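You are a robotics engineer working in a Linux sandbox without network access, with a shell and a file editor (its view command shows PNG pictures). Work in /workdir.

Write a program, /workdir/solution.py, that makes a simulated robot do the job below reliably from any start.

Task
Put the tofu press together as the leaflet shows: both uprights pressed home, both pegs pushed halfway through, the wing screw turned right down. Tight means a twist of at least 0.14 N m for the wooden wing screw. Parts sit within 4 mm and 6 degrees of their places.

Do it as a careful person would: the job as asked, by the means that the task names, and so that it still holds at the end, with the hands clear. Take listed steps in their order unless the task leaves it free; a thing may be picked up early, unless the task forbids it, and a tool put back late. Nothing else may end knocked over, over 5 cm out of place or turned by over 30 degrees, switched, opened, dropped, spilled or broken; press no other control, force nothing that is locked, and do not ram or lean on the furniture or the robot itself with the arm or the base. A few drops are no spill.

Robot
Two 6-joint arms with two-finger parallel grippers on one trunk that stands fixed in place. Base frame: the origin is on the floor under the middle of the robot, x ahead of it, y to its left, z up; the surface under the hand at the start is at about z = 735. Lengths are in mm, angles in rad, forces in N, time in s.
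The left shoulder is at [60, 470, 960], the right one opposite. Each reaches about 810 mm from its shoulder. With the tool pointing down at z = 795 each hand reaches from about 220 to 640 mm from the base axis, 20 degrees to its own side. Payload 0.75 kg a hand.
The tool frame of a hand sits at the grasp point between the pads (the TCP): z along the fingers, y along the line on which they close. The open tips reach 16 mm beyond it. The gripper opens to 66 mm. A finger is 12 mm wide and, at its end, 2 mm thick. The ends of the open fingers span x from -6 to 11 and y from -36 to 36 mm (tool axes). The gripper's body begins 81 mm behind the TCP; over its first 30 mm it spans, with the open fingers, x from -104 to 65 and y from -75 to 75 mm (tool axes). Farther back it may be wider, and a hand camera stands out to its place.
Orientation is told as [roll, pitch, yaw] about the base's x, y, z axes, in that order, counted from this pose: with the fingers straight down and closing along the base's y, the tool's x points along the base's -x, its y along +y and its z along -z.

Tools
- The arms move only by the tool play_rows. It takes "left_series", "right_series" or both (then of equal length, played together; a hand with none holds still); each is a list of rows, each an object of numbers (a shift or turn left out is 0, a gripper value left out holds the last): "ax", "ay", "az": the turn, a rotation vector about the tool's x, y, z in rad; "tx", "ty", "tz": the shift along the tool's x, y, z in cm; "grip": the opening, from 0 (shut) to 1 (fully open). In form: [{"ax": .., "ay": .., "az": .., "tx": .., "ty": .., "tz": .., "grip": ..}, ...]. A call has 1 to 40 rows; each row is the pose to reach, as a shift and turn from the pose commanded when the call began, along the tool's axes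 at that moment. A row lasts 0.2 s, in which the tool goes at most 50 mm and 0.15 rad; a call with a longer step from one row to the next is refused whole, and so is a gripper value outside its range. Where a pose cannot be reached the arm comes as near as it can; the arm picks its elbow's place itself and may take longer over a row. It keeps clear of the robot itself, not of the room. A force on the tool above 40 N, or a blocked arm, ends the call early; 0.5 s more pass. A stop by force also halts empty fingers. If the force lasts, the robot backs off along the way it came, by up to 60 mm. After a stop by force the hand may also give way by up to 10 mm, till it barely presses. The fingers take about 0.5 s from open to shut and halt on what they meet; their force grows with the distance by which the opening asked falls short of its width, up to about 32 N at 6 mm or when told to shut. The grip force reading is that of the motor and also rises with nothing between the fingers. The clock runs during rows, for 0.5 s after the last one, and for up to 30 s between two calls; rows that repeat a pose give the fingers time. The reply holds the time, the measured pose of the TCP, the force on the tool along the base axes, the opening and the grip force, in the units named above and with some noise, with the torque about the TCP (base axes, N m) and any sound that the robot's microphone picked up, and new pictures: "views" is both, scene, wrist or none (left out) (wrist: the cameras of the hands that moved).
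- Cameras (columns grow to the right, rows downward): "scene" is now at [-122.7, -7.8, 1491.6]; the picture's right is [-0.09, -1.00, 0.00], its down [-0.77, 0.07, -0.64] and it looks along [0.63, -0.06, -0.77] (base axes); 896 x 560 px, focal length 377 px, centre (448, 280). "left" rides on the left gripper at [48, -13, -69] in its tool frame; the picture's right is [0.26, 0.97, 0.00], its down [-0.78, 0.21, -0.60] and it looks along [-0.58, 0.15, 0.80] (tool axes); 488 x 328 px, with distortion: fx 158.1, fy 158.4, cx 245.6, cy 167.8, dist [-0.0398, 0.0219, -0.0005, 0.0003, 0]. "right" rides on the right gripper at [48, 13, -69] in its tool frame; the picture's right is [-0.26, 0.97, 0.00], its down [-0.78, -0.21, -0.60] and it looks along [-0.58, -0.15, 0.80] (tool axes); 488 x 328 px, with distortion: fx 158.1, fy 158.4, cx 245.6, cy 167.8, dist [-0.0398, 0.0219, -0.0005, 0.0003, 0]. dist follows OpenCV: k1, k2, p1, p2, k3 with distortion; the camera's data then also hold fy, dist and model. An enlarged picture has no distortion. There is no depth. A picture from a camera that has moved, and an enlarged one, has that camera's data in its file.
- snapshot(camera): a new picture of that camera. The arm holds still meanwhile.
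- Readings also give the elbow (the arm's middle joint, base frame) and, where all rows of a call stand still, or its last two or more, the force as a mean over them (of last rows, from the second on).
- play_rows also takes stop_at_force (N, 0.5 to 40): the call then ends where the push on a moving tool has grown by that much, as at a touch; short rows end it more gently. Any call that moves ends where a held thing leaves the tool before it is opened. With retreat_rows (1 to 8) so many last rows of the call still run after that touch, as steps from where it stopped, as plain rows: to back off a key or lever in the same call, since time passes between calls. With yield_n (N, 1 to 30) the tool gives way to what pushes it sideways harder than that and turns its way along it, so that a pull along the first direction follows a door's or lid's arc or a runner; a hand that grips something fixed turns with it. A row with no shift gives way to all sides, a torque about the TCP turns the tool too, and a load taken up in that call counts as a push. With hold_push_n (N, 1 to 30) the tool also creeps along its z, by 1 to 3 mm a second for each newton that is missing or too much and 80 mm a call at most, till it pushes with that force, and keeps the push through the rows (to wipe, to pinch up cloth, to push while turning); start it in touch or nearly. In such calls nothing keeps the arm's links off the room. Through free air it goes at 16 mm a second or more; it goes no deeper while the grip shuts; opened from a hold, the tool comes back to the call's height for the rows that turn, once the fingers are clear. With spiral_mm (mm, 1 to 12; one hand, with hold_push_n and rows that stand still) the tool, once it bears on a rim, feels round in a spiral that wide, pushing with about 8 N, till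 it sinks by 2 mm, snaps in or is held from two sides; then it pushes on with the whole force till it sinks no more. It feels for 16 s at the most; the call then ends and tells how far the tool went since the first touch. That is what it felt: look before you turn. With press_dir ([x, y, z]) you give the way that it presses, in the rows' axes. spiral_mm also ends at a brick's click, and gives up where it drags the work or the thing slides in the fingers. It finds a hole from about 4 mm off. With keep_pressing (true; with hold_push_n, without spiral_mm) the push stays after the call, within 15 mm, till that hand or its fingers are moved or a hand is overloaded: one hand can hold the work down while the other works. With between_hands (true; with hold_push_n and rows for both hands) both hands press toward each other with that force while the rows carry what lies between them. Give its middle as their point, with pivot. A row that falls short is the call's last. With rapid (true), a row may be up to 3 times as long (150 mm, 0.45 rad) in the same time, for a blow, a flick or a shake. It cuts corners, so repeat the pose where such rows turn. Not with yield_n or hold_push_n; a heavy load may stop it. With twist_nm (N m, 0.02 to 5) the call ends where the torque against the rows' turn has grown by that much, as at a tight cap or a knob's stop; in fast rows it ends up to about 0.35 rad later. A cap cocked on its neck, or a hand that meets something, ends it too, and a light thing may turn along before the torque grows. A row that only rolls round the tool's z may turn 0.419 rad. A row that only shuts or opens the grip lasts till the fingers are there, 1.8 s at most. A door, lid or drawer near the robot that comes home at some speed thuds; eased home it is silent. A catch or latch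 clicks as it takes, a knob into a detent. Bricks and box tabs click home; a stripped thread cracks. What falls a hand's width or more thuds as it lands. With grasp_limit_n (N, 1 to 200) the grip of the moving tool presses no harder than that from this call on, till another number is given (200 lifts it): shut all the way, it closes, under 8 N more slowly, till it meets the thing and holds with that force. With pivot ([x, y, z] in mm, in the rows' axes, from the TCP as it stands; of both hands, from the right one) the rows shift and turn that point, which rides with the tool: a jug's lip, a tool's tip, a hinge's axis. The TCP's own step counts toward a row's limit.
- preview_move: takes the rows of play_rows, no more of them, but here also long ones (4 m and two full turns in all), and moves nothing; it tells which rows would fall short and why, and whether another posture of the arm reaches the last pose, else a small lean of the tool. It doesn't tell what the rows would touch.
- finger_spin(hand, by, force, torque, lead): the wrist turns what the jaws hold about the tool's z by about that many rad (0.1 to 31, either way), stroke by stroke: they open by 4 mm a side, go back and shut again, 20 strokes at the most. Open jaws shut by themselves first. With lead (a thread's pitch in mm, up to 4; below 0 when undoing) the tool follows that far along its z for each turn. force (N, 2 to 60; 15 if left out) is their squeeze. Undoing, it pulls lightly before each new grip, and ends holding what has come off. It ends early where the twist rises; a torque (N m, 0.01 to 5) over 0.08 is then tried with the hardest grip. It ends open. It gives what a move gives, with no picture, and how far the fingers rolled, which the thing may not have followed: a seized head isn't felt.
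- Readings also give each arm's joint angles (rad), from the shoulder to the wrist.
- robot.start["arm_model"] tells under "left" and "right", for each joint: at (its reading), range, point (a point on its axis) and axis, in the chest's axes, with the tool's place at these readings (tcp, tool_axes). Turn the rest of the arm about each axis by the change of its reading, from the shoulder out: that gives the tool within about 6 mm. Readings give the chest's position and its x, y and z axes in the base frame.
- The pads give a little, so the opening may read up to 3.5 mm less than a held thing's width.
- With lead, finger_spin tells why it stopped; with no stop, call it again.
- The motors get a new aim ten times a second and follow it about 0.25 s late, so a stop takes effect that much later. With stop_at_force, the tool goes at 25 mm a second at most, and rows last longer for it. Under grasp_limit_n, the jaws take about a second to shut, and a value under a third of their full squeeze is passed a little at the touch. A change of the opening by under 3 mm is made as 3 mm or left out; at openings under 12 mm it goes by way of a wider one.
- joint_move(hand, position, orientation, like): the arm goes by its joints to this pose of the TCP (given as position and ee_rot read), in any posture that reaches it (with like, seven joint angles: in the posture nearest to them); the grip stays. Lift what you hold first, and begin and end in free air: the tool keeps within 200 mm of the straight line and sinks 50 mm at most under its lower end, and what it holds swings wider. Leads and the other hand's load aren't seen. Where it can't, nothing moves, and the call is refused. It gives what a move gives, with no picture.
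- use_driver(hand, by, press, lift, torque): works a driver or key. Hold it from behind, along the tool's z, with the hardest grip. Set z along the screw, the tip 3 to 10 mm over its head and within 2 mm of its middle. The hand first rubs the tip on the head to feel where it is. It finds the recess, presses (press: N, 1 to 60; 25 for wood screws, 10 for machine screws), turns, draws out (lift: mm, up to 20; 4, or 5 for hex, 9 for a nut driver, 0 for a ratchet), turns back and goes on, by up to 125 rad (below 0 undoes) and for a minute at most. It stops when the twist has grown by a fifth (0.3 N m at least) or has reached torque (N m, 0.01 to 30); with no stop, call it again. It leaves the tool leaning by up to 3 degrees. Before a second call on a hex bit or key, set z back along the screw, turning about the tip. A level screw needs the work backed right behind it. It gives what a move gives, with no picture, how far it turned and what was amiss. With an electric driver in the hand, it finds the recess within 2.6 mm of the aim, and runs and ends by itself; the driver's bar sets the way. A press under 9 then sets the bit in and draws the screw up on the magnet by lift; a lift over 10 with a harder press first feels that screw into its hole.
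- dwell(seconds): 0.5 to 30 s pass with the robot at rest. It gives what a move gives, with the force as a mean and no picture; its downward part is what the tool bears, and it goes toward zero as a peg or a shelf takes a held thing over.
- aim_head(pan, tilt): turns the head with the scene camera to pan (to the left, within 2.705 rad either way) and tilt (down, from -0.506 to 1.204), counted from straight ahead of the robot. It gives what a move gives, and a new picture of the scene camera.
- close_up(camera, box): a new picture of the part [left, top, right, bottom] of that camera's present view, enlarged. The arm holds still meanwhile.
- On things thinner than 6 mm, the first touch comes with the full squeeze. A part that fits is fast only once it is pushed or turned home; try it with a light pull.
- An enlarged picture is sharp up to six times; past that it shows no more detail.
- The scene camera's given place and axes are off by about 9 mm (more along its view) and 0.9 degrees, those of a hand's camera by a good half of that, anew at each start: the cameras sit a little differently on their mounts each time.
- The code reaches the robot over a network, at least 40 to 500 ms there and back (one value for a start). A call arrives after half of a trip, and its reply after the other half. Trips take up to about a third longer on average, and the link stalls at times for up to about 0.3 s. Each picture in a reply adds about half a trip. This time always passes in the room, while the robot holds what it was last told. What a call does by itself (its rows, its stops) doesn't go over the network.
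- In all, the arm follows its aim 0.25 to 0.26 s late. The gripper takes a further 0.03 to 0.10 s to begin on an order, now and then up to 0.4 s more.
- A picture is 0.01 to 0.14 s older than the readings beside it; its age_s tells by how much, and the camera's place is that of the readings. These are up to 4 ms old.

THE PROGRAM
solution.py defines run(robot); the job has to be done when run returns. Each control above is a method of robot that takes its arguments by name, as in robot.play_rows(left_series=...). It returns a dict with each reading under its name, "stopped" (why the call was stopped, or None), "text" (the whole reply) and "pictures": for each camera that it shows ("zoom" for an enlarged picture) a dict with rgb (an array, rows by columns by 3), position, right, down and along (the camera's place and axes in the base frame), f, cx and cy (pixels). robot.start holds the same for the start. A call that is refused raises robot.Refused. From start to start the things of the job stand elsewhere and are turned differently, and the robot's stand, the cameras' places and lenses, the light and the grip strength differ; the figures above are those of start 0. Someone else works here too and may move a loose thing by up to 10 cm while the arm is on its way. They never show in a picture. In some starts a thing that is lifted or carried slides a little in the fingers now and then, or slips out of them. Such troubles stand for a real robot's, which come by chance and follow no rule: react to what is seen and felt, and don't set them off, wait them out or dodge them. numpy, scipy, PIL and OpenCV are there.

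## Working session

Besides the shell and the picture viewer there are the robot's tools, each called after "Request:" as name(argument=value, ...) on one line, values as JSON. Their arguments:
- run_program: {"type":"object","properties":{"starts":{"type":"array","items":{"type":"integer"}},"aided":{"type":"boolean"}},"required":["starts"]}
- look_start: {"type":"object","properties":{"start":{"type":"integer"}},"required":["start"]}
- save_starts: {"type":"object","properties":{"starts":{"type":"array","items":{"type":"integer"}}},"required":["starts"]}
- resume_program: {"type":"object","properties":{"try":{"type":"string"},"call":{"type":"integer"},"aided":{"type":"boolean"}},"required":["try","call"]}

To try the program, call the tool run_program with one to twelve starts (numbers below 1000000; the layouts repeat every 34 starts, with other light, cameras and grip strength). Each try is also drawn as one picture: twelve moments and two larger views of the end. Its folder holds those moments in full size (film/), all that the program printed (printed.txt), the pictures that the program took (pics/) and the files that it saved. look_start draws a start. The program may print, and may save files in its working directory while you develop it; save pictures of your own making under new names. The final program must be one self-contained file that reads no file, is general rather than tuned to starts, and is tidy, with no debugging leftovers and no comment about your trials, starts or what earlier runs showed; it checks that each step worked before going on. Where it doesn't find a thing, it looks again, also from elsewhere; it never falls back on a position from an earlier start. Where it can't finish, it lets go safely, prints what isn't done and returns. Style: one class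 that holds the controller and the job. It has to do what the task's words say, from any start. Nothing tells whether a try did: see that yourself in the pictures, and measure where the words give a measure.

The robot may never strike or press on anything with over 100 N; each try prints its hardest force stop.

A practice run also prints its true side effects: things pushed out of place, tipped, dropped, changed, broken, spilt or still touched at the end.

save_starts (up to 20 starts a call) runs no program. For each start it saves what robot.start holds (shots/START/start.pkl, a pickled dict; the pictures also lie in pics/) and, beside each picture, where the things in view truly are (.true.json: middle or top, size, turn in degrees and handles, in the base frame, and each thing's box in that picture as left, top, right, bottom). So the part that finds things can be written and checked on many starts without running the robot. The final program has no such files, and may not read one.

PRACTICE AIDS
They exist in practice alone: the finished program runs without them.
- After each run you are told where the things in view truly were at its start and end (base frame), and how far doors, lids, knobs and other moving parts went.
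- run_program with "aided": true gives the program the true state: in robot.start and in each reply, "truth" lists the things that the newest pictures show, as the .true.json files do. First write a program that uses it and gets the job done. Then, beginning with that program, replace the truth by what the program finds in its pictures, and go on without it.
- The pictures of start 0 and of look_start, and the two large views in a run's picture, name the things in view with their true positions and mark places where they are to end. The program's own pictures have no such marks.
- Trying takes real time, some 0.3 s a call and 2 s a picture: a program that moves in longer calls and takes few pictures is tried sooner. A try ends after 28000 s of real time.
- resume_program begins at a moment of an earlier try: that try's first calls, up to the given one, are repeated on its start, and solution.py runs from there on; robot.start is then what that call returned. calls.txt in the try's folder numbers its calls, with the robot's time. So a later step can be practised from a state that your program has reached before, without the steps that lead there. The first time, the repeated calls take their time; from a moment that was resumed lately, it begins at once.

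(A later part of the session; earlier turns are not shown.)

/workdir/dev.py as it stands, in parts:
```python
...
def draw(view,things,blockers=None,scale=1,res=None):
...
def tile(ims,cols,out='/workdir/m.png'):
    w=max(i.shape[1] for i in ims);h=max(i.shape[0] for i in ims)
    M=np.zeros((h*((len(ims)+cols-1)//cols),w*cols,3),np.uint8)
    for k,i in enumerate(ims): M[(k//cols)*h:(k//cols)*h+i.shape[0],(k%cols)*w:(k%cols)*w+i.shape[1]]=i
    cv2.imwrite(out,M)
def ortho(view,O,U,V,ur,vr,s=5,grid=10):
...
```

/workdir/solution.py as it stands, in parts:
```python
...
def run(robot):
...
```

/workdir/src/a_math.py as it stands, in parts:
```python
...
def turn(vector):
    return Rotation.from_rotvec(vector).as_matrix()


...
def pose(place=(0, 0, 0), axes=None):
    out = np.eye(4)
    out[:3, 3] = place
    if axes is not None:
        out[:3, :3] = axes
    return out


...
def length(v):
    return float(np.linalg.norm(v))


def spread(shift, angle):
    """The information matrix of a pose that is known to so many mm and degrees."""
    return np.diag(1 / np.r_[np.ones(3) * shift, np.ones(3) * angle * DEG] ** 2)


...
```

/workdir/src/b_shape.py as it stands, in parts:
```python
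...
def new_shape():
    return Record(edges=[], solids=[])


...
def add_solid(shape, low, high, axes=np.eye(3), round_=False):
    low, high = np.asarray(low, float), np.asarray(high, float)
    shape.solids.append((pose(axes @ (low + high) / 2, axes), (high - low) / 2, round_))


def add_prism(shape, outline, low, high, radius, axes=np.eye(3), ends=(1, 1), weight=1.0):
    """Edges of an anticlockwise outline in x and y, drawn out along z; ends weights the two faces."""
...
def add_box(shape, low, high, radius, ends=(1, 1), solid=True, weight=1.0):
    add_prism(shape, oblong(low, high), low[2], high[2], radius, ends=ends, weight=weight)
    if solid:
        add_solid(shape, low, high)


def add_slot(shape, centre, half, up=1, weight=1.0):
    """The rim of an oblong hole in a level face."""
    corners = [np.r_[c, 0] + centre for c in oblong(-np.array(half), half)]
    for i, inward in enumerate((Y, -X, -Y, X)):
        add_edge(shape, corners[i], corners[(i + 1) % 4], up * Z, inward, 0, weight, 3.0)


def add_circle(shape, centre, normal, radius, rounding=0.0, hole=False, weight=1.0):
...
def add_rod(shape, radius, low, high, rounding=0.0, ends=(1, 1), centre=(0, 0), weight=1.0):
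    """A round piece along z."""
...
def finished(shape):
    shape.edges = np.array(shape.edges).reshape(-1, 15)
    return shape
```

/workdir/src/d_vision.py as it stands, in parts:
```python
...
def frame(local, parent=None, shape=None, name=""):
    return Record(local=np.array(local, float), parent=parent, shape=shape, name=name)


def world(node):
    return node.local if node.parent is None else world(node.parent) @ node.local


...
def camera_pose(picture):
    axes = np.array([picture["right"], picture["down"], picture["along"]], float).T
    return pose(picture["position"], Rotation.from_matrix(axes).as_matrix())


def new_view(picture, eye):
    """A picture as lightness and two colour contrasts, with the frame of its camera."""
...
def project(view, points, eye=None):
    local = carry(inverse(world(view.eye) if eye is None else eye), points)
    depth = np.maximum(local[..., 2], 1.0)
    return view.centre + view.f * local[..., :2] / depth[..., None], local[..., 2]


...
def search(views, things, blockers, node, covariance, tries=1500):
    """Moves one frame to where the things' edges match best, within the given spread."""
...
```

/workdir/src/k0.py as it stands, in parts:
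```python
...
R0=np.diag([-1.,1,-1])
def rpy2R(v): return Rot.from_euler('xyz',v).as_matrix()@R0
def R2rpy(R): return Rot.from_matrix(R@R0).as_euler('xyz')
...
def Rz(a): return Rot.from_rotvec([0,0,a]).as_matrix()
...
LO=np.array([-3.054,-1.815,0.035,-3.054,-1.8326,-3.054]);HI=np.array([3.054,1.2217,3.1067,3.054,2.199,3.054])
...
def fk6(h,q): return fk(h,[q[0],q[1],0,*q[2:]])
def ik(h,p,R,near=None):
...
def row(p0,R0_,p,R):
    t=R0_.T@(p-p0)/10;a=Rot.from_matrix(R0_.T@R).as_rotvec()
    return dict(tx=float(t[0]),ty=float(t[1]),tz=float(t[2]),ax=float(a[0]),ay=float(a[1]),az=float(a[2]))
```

View /workdir/m.png

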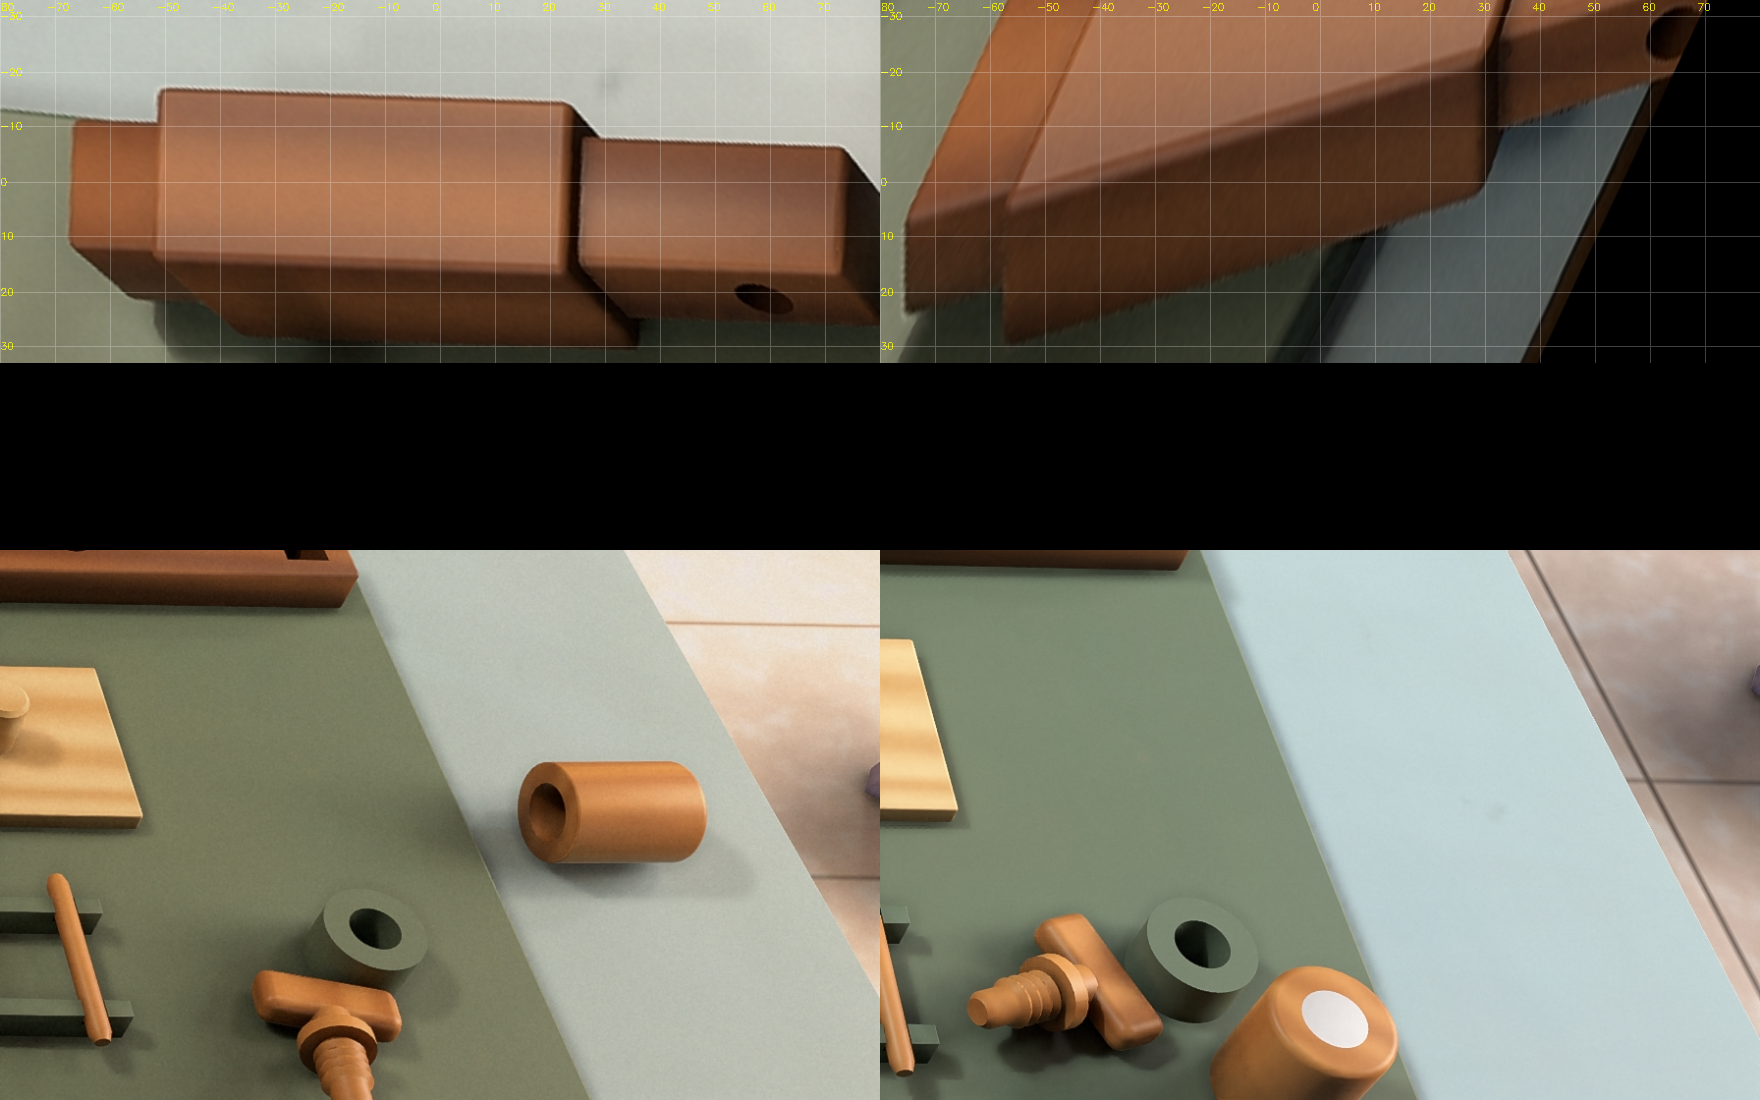

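```bash
cd /workdir; cat > src/c_parts.py <<'E'

# ---------------------------------------------------------------- the kit
# Kit axes: the origin is the middle of the base's top, x away from the robot, y along the base.

BOARD_TOP, TABLE_TOP = -24.0, -36.0
GROOVE_X, NOTCH_Y, POST_Y = 50.3, 65.0, 108.0
UPRIGHT_AXES = np.array([Y, Z, X]).T


def board_shape():
    s = new_shape()
    add_box(s, (-220, -450, TABLE_TOP), (120, 450, BOARD_TOP), 0.5, ends=(0, 0.25), solid=False)
    add_solid(s, (-220, -450, TABLE_TOP), (120, 450, BOARD_TOP - 3))
    for y in (375, 270):
        add_box(s, (-191.8, y - 19.8, BOARD_TOP), (-148.2, y + 19.8, -12), 0, ends=(0, 0.3), weight=0.5)
        add_slot(s, (-170, y, -12), (12.8, 9.8))
    for x in (-179, -131):
        add_box(s, (x - 4, -270, BOARD_TOP), (x + 4, -185, -11), 0, ends=(0, 0.3), weight=0.5)
    for x in (-85, -30, 30, 85):
        for near in (x - 13.5, x + 5.5):
            add_solid(s, (near, 275, BOARD_TOP), (near + 8, 325, -8))
    add_rod(s, 19, BOARD_TOP, 0, ends=(0, 1), centre=(-138, -380), weight=0.3)
    add_circle(s, (-138, -380, 0), Z, 9.5, hole=True, weight=0.5)
    return finished(s)


def base_shape():
    s = new_shape()
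    add_box(s, (-85, -135, BOARD_TOP), (85, 135, 0), 3, ends=(0.2, 1))
    for k in (-1, 1):
        add_slot(s, (GROOVE_X * k, 0, 0), (5.3, 85.6), weight=0.5)
        add_slot(s, (0, POST_Y * k, 0), (12.3, 9.3), weight=2)
    return finished(s)


def side_shape(half, height, notch, floor, holes, rows):
    """A mould side: thickness along x, length along y, its notches open toward +z."""
    s = new_shape()
    low, high = -height / 2, height / 2
    cuts = [notch + 5.4, notch - 5.4, -notch + 5.4, -notch - 5.4]
    outline = [(-half, low), (half, low), (half, high)]
    for a, b in (cuts[:2], cuts[2:]):
        outline += [(a, high), (a, floor), (b, floor), (b, high)]
    add_prism(s, outline + [(-half, high)], -5, 5, 0.0, UPRIGHT_AXES)
    add_solid(s, (-5, -half, low), (5, half, floor))
    for a, b in ((cuts[0], half), (cuts[2], cuts[1]), (-half, cuts[3])):
        add_solid(s, (-5, a, low), (5, b, high))
    for y in holes:
        for z in rows:
            for k in (-1, 1):
                add_circle(s, (5 * k, y, z), k * X, 2, hole=True, weight=0.4)
    return finished(s)


def plate_shape():
    s = new_shape()
    add_box(s, (-43, -58, -19), (43, 58, -9), 0.5, ends=(0.5, 1))
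    add_rod(s, 11, -9, 19, 1.0, ends=(0, 0.5), weight=0.6)
    return finished(s)


def block_shape():
    s = new_shape()
    add_rod(s, 22, -28, 28, 2.5)
    add_circle(s, (0, 0, 28), Z, 11, hole=True)
    add_circle(s, (0, 0, -28), -Z, 12, hole=True)
    return finished(s)


def upright_shape():
    s = new_shape()
    add_box(s, (-16, -13, -51), (16, 13, 24), 2.0)
    add_box(s, (-12, -9, -71), (12, 9, -51), 1.0, ends=(1, 0))
    add_box(s, (-12, -9, 24), (12, 9, 71), 1.5, ends=(0, 1))
    for k in (-1, 1):
        add_circle(s, (12 * k, 0, 53), k * X, 4.5, hole=True, weight=1.5)
    return finished(s)


def beam_shape():
    s = new_shape()
    add_box(s, (-22, -130, -12), (22, 130, 12), 3)
    for k in (-1, 1):
        add_circle(s, (0, 0, 12 * k), k * Z, 9.5, hole=True)
        for y in (-POST_Y, POST_Y):
            add_slot(s, (0, y, 12 * k), (12.7, 9.7), k)
    return finished(s)


def peg_shape():
    s = new_shape()
    add_rod(s, 4, -35, 35, ends=(0, 0))
    add_rod(s, 2.8, -40, 40, ends=(0, 0), weight=0)
    for k in (-1, 1):
        add_circle(s, (0, 0, 40 * k), k * Z, 2.8)
    return finished(s)


def screw_shape():
    s = new_shape()
    add_box(s, (-8, -27, 17.5), (8, 27, 35.5), 3.5)
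    add_rod(s, 7, 9, 17.5, ends=(0, 0), weight=0.5)
    add_rod(s, 14, 1, 9, 1.0)
    add_rod(s, 8.8, -19, 1, ends=(0, 0), weight=0.3)
    add_rod(s, 6.5, -35.5, -19, 1.5, ends=(1, 0))
    return finished(s)

E
cat > g3.py <<'E'
exec(open('/workdir/dev.py').read())
def load(run):
    B,T,log=pickle.load(open(f'runs/{run}/log.pkl','rb'))
    pics=[r['pictures']['zoom'] for k,r in log if k=='zoom']
    eye=frame(camera_pose(pics[0]),name='scene');V=[new_view(p,eye) for p in pics]
    K=pose(B+[0,0,771]);base=frame(K,shape=base_shape());board=frame(K,shape=board_shape())
    L=side_shape(85,66,65,3,(-45,-15,15,45),(9,-13));S=side_shape(70,60,50.3,-1,(-30,-10,10,30),(-6,16))
    sides=[frame(K@pose((x,300,9)),shape=L) for x in(30,85)]+[frame(K@pose((x,300,6),turn(np.pi*X)),shape=S) for x in(-30,-85)]
    pegs=[frame(K@pose((-155,y,-10),turn(np.pi/2*Y)),shape=peg_shape()) for y in(-200,-255)]
    th=[base,board]+sides+pegs
    e0=eye.local.copy()
    search(V[:1],th,th,eye,np.linalg.inv(spread(6,.7)))
    r=fit(V,th,th,[(eye,e0,spread(10,1))],(8,4,2.5,1.5,1));print(gap(e0,eye.local)*[1,1,1,57,57,57],[round(r.share(t),2) for t in th])
    SH={'press upright':upright_shape(),'pressing plate':plate_shape(),'pressure block':block_shape(),'press beam':beam_shape(),'wooden wing screw':screw_shape()}
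    parts=[]
    for t in T:
        if t['name'] in SH:
            best=None
            for yaw in (t['yaw']-90,t['yaw']+90,t['yaw'],t['yaw']+180):
              for roll in ((0,) if t['tilt']==0 else (0,90)):
                n=frame(pose(t['centre'],turn(yaw*DEG*Z)@turn(t['tilt']*DEG*Y)@turn(roll*DEG*Z)),shape=SH[t['name']],name=t['name']);p0=n.local.copy()
                r=fit(V[1:],[n],th+[n],[(n,p0,spread(.7,20))],(6,4,2.5,1.5,1))
                if best is None or r.matched(n)>best[0]: best=(r.matched(n),r.share(n),n)
            print(t['name'],best[:2],best[2].local[:3,3]-t['centre'],best[2].local[:3,2],t['yaw'],t['tilt']);parts.append(best[2])
    return V,eye,th,parts
def crop(V,n,th,R=75,out=440):
    c=world(n)[:3,3];v=min(V[1:],key=lambda v:length(project(v,c)[0]-v.size/2));p,d=project(v,c);w=R*v.f/d;s=out/2/w
    im=draw(v,[n],th+[n],s);im=cv2.copyMakeBorder(im,out,out,out,out,0);u,vv=(p*s).astype(int)+out
    return im[vv-out//2:vv+out//2,u-out//2:u+out//2]
if __name__=='__main__':
  ims=[]
  for run in('007_start3','007_start15','007_start18'):
    V,eye,th,parts=load(run)
    for n in parts:
        if n.name in('wooden wing screw','pressure block'): ims.append(crop(V,n,th,45))
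        if n.name=='pressing plate' and run[-1]=='8' or n.name=='press upright' and run[-1]!='3': ims.append(crop(V,n,th))
  ims.append(crop(V,th[-1],th,50))
  tile(ims,4)
E
python3 g3.py
```

```text
[ 4.93  0.87 -1.5  -0.38 -0.13  0.92] [np.float64(0.83), np.float64(0.61), np.float64(0.8), np.float64(0.77), np.float64(0.81), np.float64(0.82), np.float64(0.66), np.float64(0.72)]
pressing plate (np.float64(244.60954254643752), np.float64(0.9288205750657383)) [ 0.14  0.22 -0.13] [0. 0. 1.] -90.0 0
pressure block (np.float64(137.16795809003997), np.float64(0.9217285647379314)) [ 0.57  1.05 -0.35] [ 0.05 -1.   -0.02] -178.0 90
press beam (np.float64(354.59355821911754), np.float64(0.9569815353160783)) [-0.21  0.38  0.02] [-0.01 -0.    1.  ] -90.0 0
press upright (np.float64(89.17502717057873), np.float64(0.9454018252910548)) [-0.97  0.02 -0.55] [0.98 0.06 0.21] 180.0 78
press upright (np.float64(45.584057159663004), np.float64(0.31967313556143884)) [-0.2   1.15  0.24] [-0.88 -0.47 -0.03] 118.0 90
wooden wing screw (np.float64(107.19818304818145), np.float64(0.7274853496859658)) [-0.56  0.03 -0.34] [ 0.94 -0.21 -0.27] 78.0 103
[  0.6  -12.09  -6.05  -0.61  -0.45   0.95] [np.float64(0.85), np.float64(0.66), np.float64(0.76), np.float64(0.77), np.float64(0.78), np.float64(0.72), np.float64(0.7), np.float64(0.75)]
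pressing plate (np.float64(227.5297008066291), np.float64(0.9535231783028628)) [ 0.05  0.29 -0.21] [ 0.01 -0.    1.  ] -90.0 0
pressure block (np.float64(160.70604281205368), np.float64(0.9810155467845244)) [-0.17  0.61 -0.49] [ 0.01 -0.01  1.  ] -95.0 0
press beam (np.float64(332.71052319978526), np.float64(0.9676505764414501)) [-0.34  0.43 -0.06] [-0.02 -0.01  1.  ] -90.0 0
press upright (np.float64(70.32615598775664), np.float64(0.6116647617982748)) [ 0.34 -0.07  0.2 ] [-0.4   0.91  0.1 ] 101.0 90
press upright (np.float64(193.90254944474475), np.float64(0.9218639065537281)) [-0.05 -0.63 -0.41] [0.01 0.   1.  ] -5.0 0
wooden wing screw (np.float64(118.46383959404152), np.float64(0.6978542199946344)) [ 0.1   0.71 -0.24] [ 0.37 -0.89 -0.28] 21.0 103
[ 1.74  2.08 -0.2  -0.19 -0.09  0.3 ] [np.float64(0.84), np.float64(0.65), np.float64(0.81), np.float64(0.75), np.float64(0.79), np.float64(0.8), np.float64(0.65), np.float64(0.67)]
pressing plate (np.float64(226.69562883749202), np.float64(0.9458656854737432)) [-0.14  0.05  0.  ] [-0.  0.  1.] -90.0 0
pressure block (np.float64(219.953858604743), np.float64(0.9779551940525315)) [-0.2   0.1  -0.21] [ 0.01 -0.01  1.  ] 17.0 0
press beam (np.float64(330.10708828832924), np.float64(0.9545725238469207)) [-0.26  0.03  0.17] [-0.02 -0.    1.  ] -90.0 0
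press upright (np.float64(158.64174286743685), np.float64(0.7922678962104343)) [0.   0.26 0.1 ] [-1.    0.06  0.01] 174.0 90
press upright (np.float64(39.70439002248628), np.float64(0.35195027166746845)) [0.24 0.32 0.27] [-0.97  0.22  0.02] 170.0 90
wooden wing screw (np.float64(137.0964173451634), np.float64(0.6687685595446792)) [ 0.87  1.4  -0.22] [-0.4  -0.74 -0.54] -24.0 122
```

View /workdir/m.png

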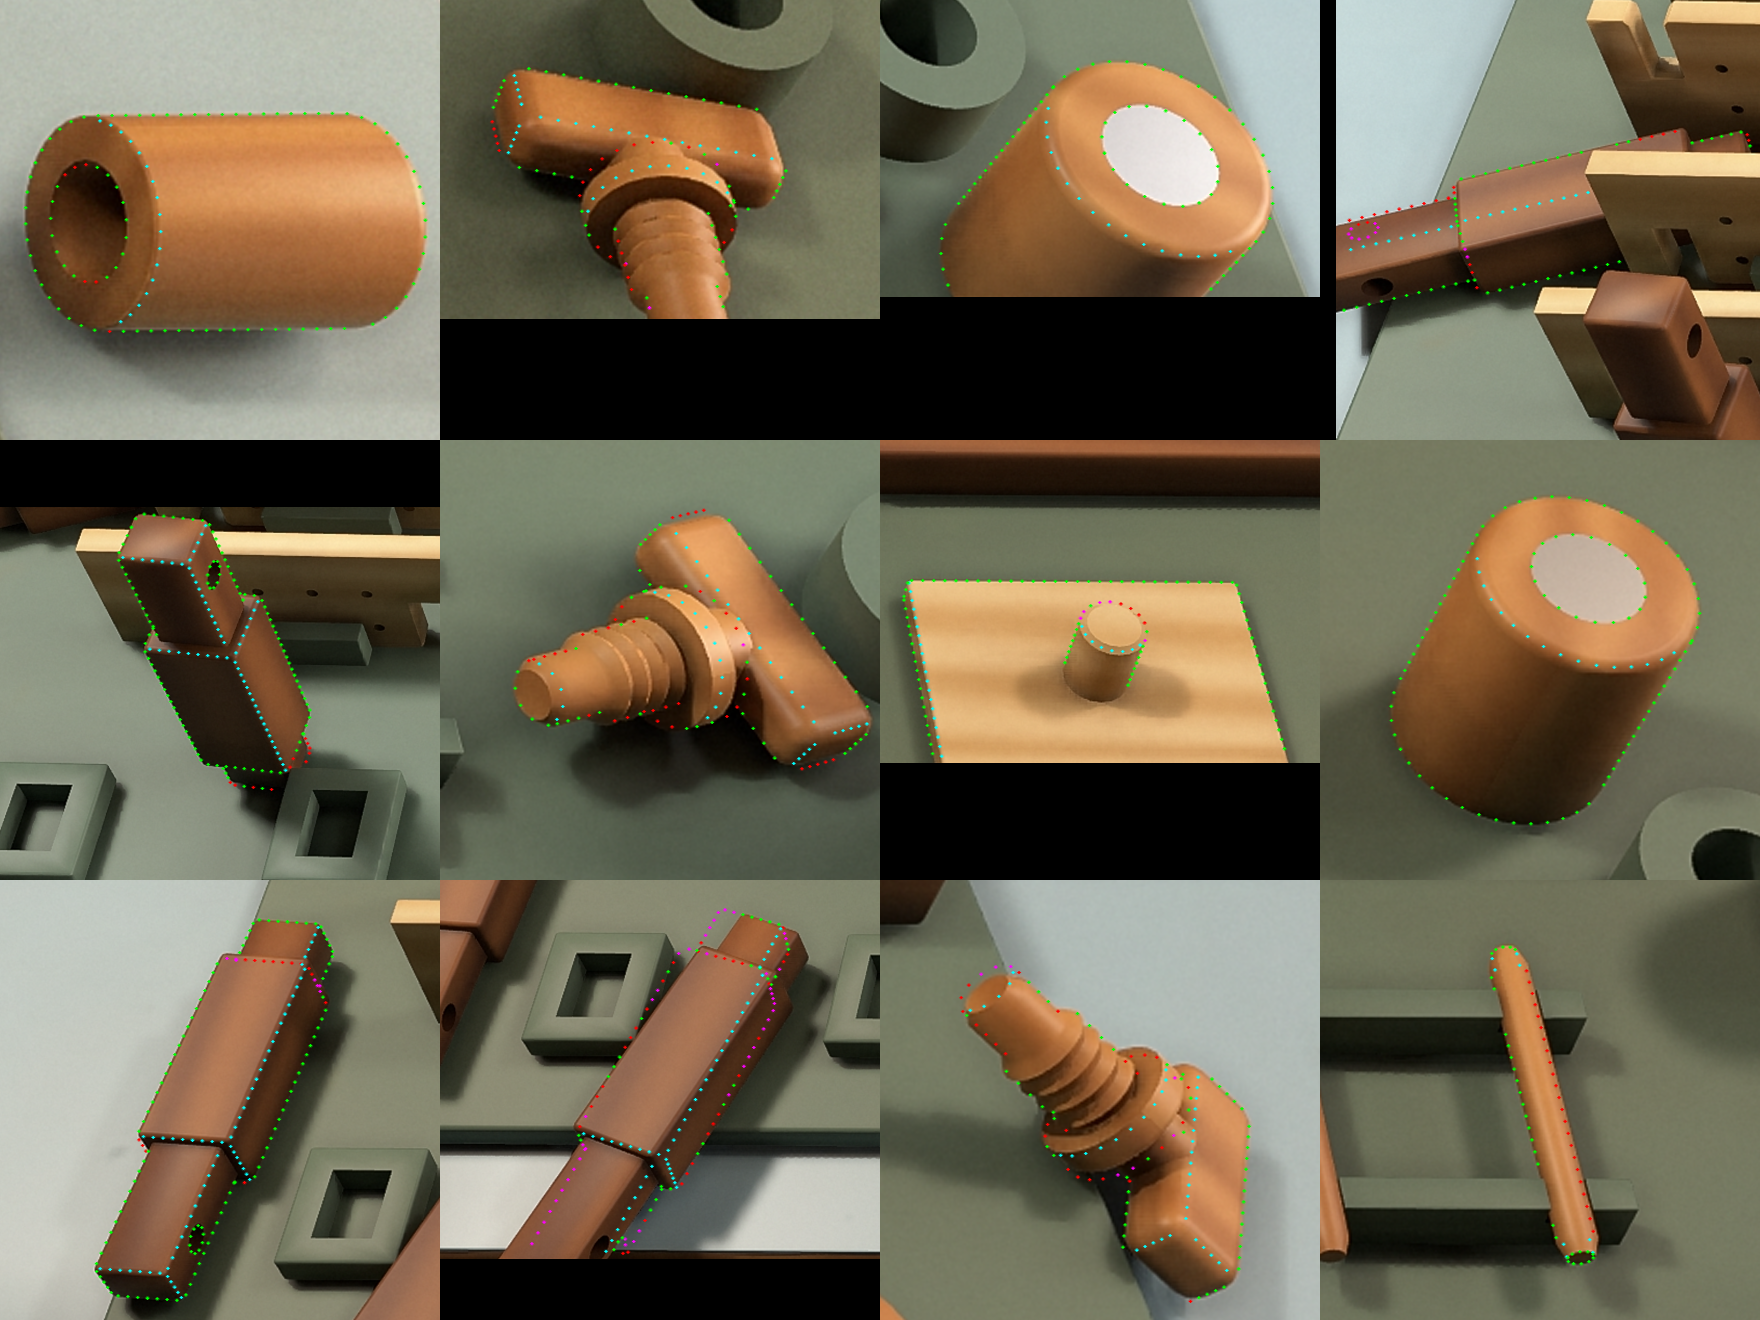

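```bash
cd /workdir; cat > solution.py <<'E'
import numpy as np,sys,os,pickle,time
sys.path.insert(0,'/workdir/src')
from k0 import *
def run(robot):
    log=[]
    T=robot.start['truth']
    b=[t for t in T if t['name']=='tofu press board'][0]['centre']; B=np.array([b[0]+50,b[1],0])
    park=lambda h: robot.joint_move(hand=h,position=[300,-600 if h=='right' else 600,1050],orientation=[0,0,0])
    park('right');park('left')
    r=robot.aim_head(pan=0,tilt=0.85);c=r['pictures']['scene'];log.append(('scene',r))
    def zoom(p,z):
        d=np.array(p)-c['position'];u=c['cx']+c['f']*(d@c['right'])/(d@c['along']);v=c['cy']+c['f']*(d@c['down'])/(d@c['along'])
        w=448/z*c['f']/400;hh=w*560/896
        r=robot.close_up(camera='scene',box=[float(u-w),float(v-hh),float(u+w),float(v+hh)]);log.append(('zoom',r));return r
    zoom(B+[-50,0,750],2.0)
    for p in ([0,0,770],[0,300,780],[-160,330,760],[78,-305,760],[-130,-300,760]): zoom(B+p,5.5)
    rng=np.random.default_rng(1)
    for h in('right','left'):
        s=1 if h=='left' else -1;n=0
        while n<32:
            p=B+[rng.uniform(-170,60),s*rng.uniform(-60,380),rng.uniform(930,990)]
            az=rng.uniform(-np.pi,np.pi);R=Rot.from_rotvec(rng.uniform(0,1.0)*np.array([np.cos(az),np.sin(az),0])).as_matrix()@Rz(rng.uniform(-1.8,1.8))@R0
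            q=ik(h,p,R)
            if np.linalg.norm(fk6(h,q)[0]-p)>.1 or (q<LO+.1).any() or (q>HI-.1).any() or q[4]<.25 or q[2]<.4 or R[2,0]>.4: continue
            cam=p+R@[48,0,-69];al=R@[-.58,-s*-.15,.8]
            if al[2]>-.4: continue
            hit=cam+al*(760-cam[2])/al[2]-B
            if not(-200<hit[0]<150 and abs(hit[1])<380): continue
            try: r=robot.joint_move(hand=h,position=p.tolist(),orientation=R2rpy(R).tolist(),like=np.insert(q,2,0).tolist())
            except robot.Refused as e: print(e);continue
            r=robot.play_rows(**{h+'_series':[{}]*2},views='wrist');log.append((h,r));n+=1
            if n%4==0:
                for d in(1,-1):
                    q2=q+d*0.03;p2,R2=fk6(h,q2)
                    r=robot.play_rows(**{h+'_series':[row(p,R,*fk6(h,q+d*.015)),row(p,R,p2,R2),row(p,R,p2,R2),row(p,R,*fk6(h,q+d*.015)),{},{}]},views='wrist');log.append((h,r))
        if h=='right':
            p=np.array([430.,-60,1000]);v=p-c['position'];v/=np.linalg.norm(v);z=np.array([0,1.,0]);z-=v*(z@v);z/=np.linalg.norm(z)
            for x in(-v,np.cross(v,z)):
                R=np.c_[x,np.cross(z,x),z]
                r=robot.joint_move(hand=h,position=p.tolist(),orientation=R2rpy(R).tolist())
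                for g in (1,0):
                    r=robot.play_rows(right_series=[{'grip':g}]*4,views='wrist');log.append(('g',r));zoom(p-70*z,3.0)
                r=robot.play_rows(right_series=[{'grip':1}]*4)
        park(h)
    pickle.dump((B,T,log),open('log.pkl','wb'))
E
```

```text
(no output)
```

Request:
run_program(starts=[18,1], aided=true)

```text
start 18: the program ran to its end; ended at 305 s after 183 calls; force stops 0; side effects: none; picture: runs/008_start18/film.png
truly, at the start (base frame, mm): long mould side middle [575.0, 270.0, 780.0], turned -90.0 degrees; short mould side middle [460.0, 270.0, 777.0], turned -90.0 degrees; locking peg middle [335.0, -230.0, 761.0], turned -90.0 degrees; long mould side middle [520.0, 270.0, 780.0], turned -90.0 degrees; short mould side middle [405.0, 270.0, 777.0], turned -90.0 degrees; locking peg middle [335.0, -285.0, 761.0], turned -90.0 degrees; pressing plate middle [455.0, -275.0, 766.0], turned -90.0 degrees; pressure block middle [393.0, -377.0, 775.0], turned 17.0 degrees; press beam middle [568.0, -335.0, 759.0], turned -90.0 degrees; press upright middle [359.0, 400.0, 760.0], turned 174.0 degrees; press upright middle [274.0, 309.0, 760.0], turned 170.0 degrees; wooden wing screw middle [485.0, -479.0, 762.0], turned -24.0 degrees; tofu press board middle [440.0, -30.0, 753.0], turned -90.0 degrees; tofu press base middle [490.0, -30.0, 759.0], turned -90.0 degrees; tofu press leaflet middle [749.0, -16.0, 868.0], turned -92.0 degrees
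truly, at the end (base frame, mm): long mould side middle [575.0, 270.0, 780.0], turned -90.0 degrees; short mould side middle [460.0, 270.0, 777.0], turned -90.0 degrees; locking peg middle [335.0, -230.0, 761.0], turned -90.0 degrees; long mould side middle [520.0, 270.0, 780.0], turned -90.0 degrees; short mould side middle [405.0, 270.0, 777.0], turned -90.0 degrees; locking peg middle [335.0, -285.0, 761.0], turned -90.0 degrees; pressing plate middle [455.0, -275.0, 766.0], turned -90.0 degrees; pressure block middle [393.0, -377.0, 775.0], turned 17.0 degrees; press beam middle [568.0, -335.0, 759.0], turned -90.0 degrees; press upright middle [359.0, 400.0, 760.0], turned 174.0 degrees; press upright middle [274.0, 309.0, 760.0], turned 170.0 degrees; wooden wing screw middle [485.0, -479.0, 762.0], turned -24.0 degrees; one-bamboo tile middle [319.0, 660.0, 740.0], turned 0.0 degrees; five-dot tile middle [289.0, 660.0, 740.0], turned 0.0 degrees; four-dot tile middle [350.0, 660.0, 740.0], turned -1.0 degrees; six-dot tile middle [258.0, 660.0, 740.0], turned -1.0 degrees

start 1: the program ran to its end; ended at 303 s after 183 calls; force stops 0; side effects: none; picture: runs/008_start1/film.png
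truly, at the start (base frame, mm): long mould side middle [625.0, 320.0, 780.0], turned -90.0 degrees; short mould side middle [510.0, 320.0, 777.0], turned -90.0 degrees; locking peg middle [385.0, -180.0, 761.0], turned -90.0 degrees; long mould side middle [570.0, 320.0, 780.0], turned -90.0 degrees; short mould side middle [455.0, 320.0, 777.0], turned -90.0 degrees; locking peg middle [385.0, -235.0, 761.0], turned -90.0 degrees; pressing plate middle [505.0, -225.0, 766.0], turned -90.0 degrees; pressure block middle [353.0, -425.0, 775.0], turned 56.0 degrees; press beam middle [618.0, -285.0, 759.0], turned -90.0 degrees; press upright middle [413.0, 408.0, 760.0], turned 80.0 degrees; press upright middle [322.0, 255.0, 760.0], turned -176.0 degrees; wooden wing screw middle [500.0, -353.0, 762.0], turned 33.0 degrees; tofu press board middle [490.0, 20.0, 753.0], turned -90.0 degrees; tofu press base middle [540.0, 20.0, 759.0], turned -90.0 degrees; four-dot tile middle [400.0, 710.0, 740.0], turned -1.0 degrees; four-bamboo tile middle [431.0, 710.0, 740.0], turned -1.0 degrees
truly, at the end (base frame, mm): long mould side middle [625.0, 320.0, 780.0], turned -90.0 degrees; short mould side middle [510.0, 320.0, 777.0], turned -90.0 degrees; locking peg middle [385.0, -180.0, 761.0], turned -90.0 degrees; long mould side middle [570.0, 320.0, 780.0], turned -90.0 degrees; short mould side middle [455.0, 320.0, 777.0], turned -90.0 degrees; locking peg middle [385.0, -235.0, 761.0], turned -90.0 degrees; pressing plate middle [505.0, -225.0, 766.0], turned -90.0 degrees; pressure block middle [353.0, -425.0, 775.0], turned 56.0 degrees; press beam middle [618.0, -285.0, 759.0], turned -90.0 degrees; press upright middle [413.0, 408.0, 760.0], turned 80.0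 degrees; press upright middle [322.0, 255.0, 760.0], turned -176.0 degrees; wooden wing screw middle [500.0, -353.0, 762.0], turned 33.0 degrees; six-dot tile middle [309.0, 710.0, 740.0], turned -1.0 degrees; seven-dot tile middle [278.0, 710.0, 740.0], turned 0.0 degrees; five-dot tile middle [339.0, 710.0, 740.0], turned 0.0 degrees; nine-dot tile middle [248.0, 710.0, 740.0], turned 0.0 degrees
```

```bash
cd /workdir; cat > g4.py <<'E'
exec(open('/workdir/dev.py').read())
sys.path.insert(0,'src');import k0
B,T,log=pickle.load(open('runs/008_start18/log.pkl','rb'))
ims=[];w=[]
for i,(k,r) in enumerate(log):
    if k=='g':
        z=log[i+1][1]['pictures']['zoom'];v=new_view(z,frame(camera_pose(z)))
        P=pose(r['right_position'],k0.rpy2R(r['right_ee_rot']));R=P[:3,:3];print(r['right_finger_gap'])
        U=R[:,2];Vv=R[:,1] if len(ims)<2 else R[:,0]
        ims.append(ortho(v,P[:3,3],U,Vv,(-220,40),(-110,100),3.3));w.append(r['pictures']['right']['rgb'][...,::-1])
for i in ims: i[:]=(255*(i/255)**.6).astype(np.uint8)
ims[3]=np.zeros_like(ims[3]);ims[3][:328,:488]=w[0];ims[3][340:668,:488]=w[1]
tile(ims,2)
E
python3 g4.py
```

```text
66.0
0.0
65.5
0.0
```

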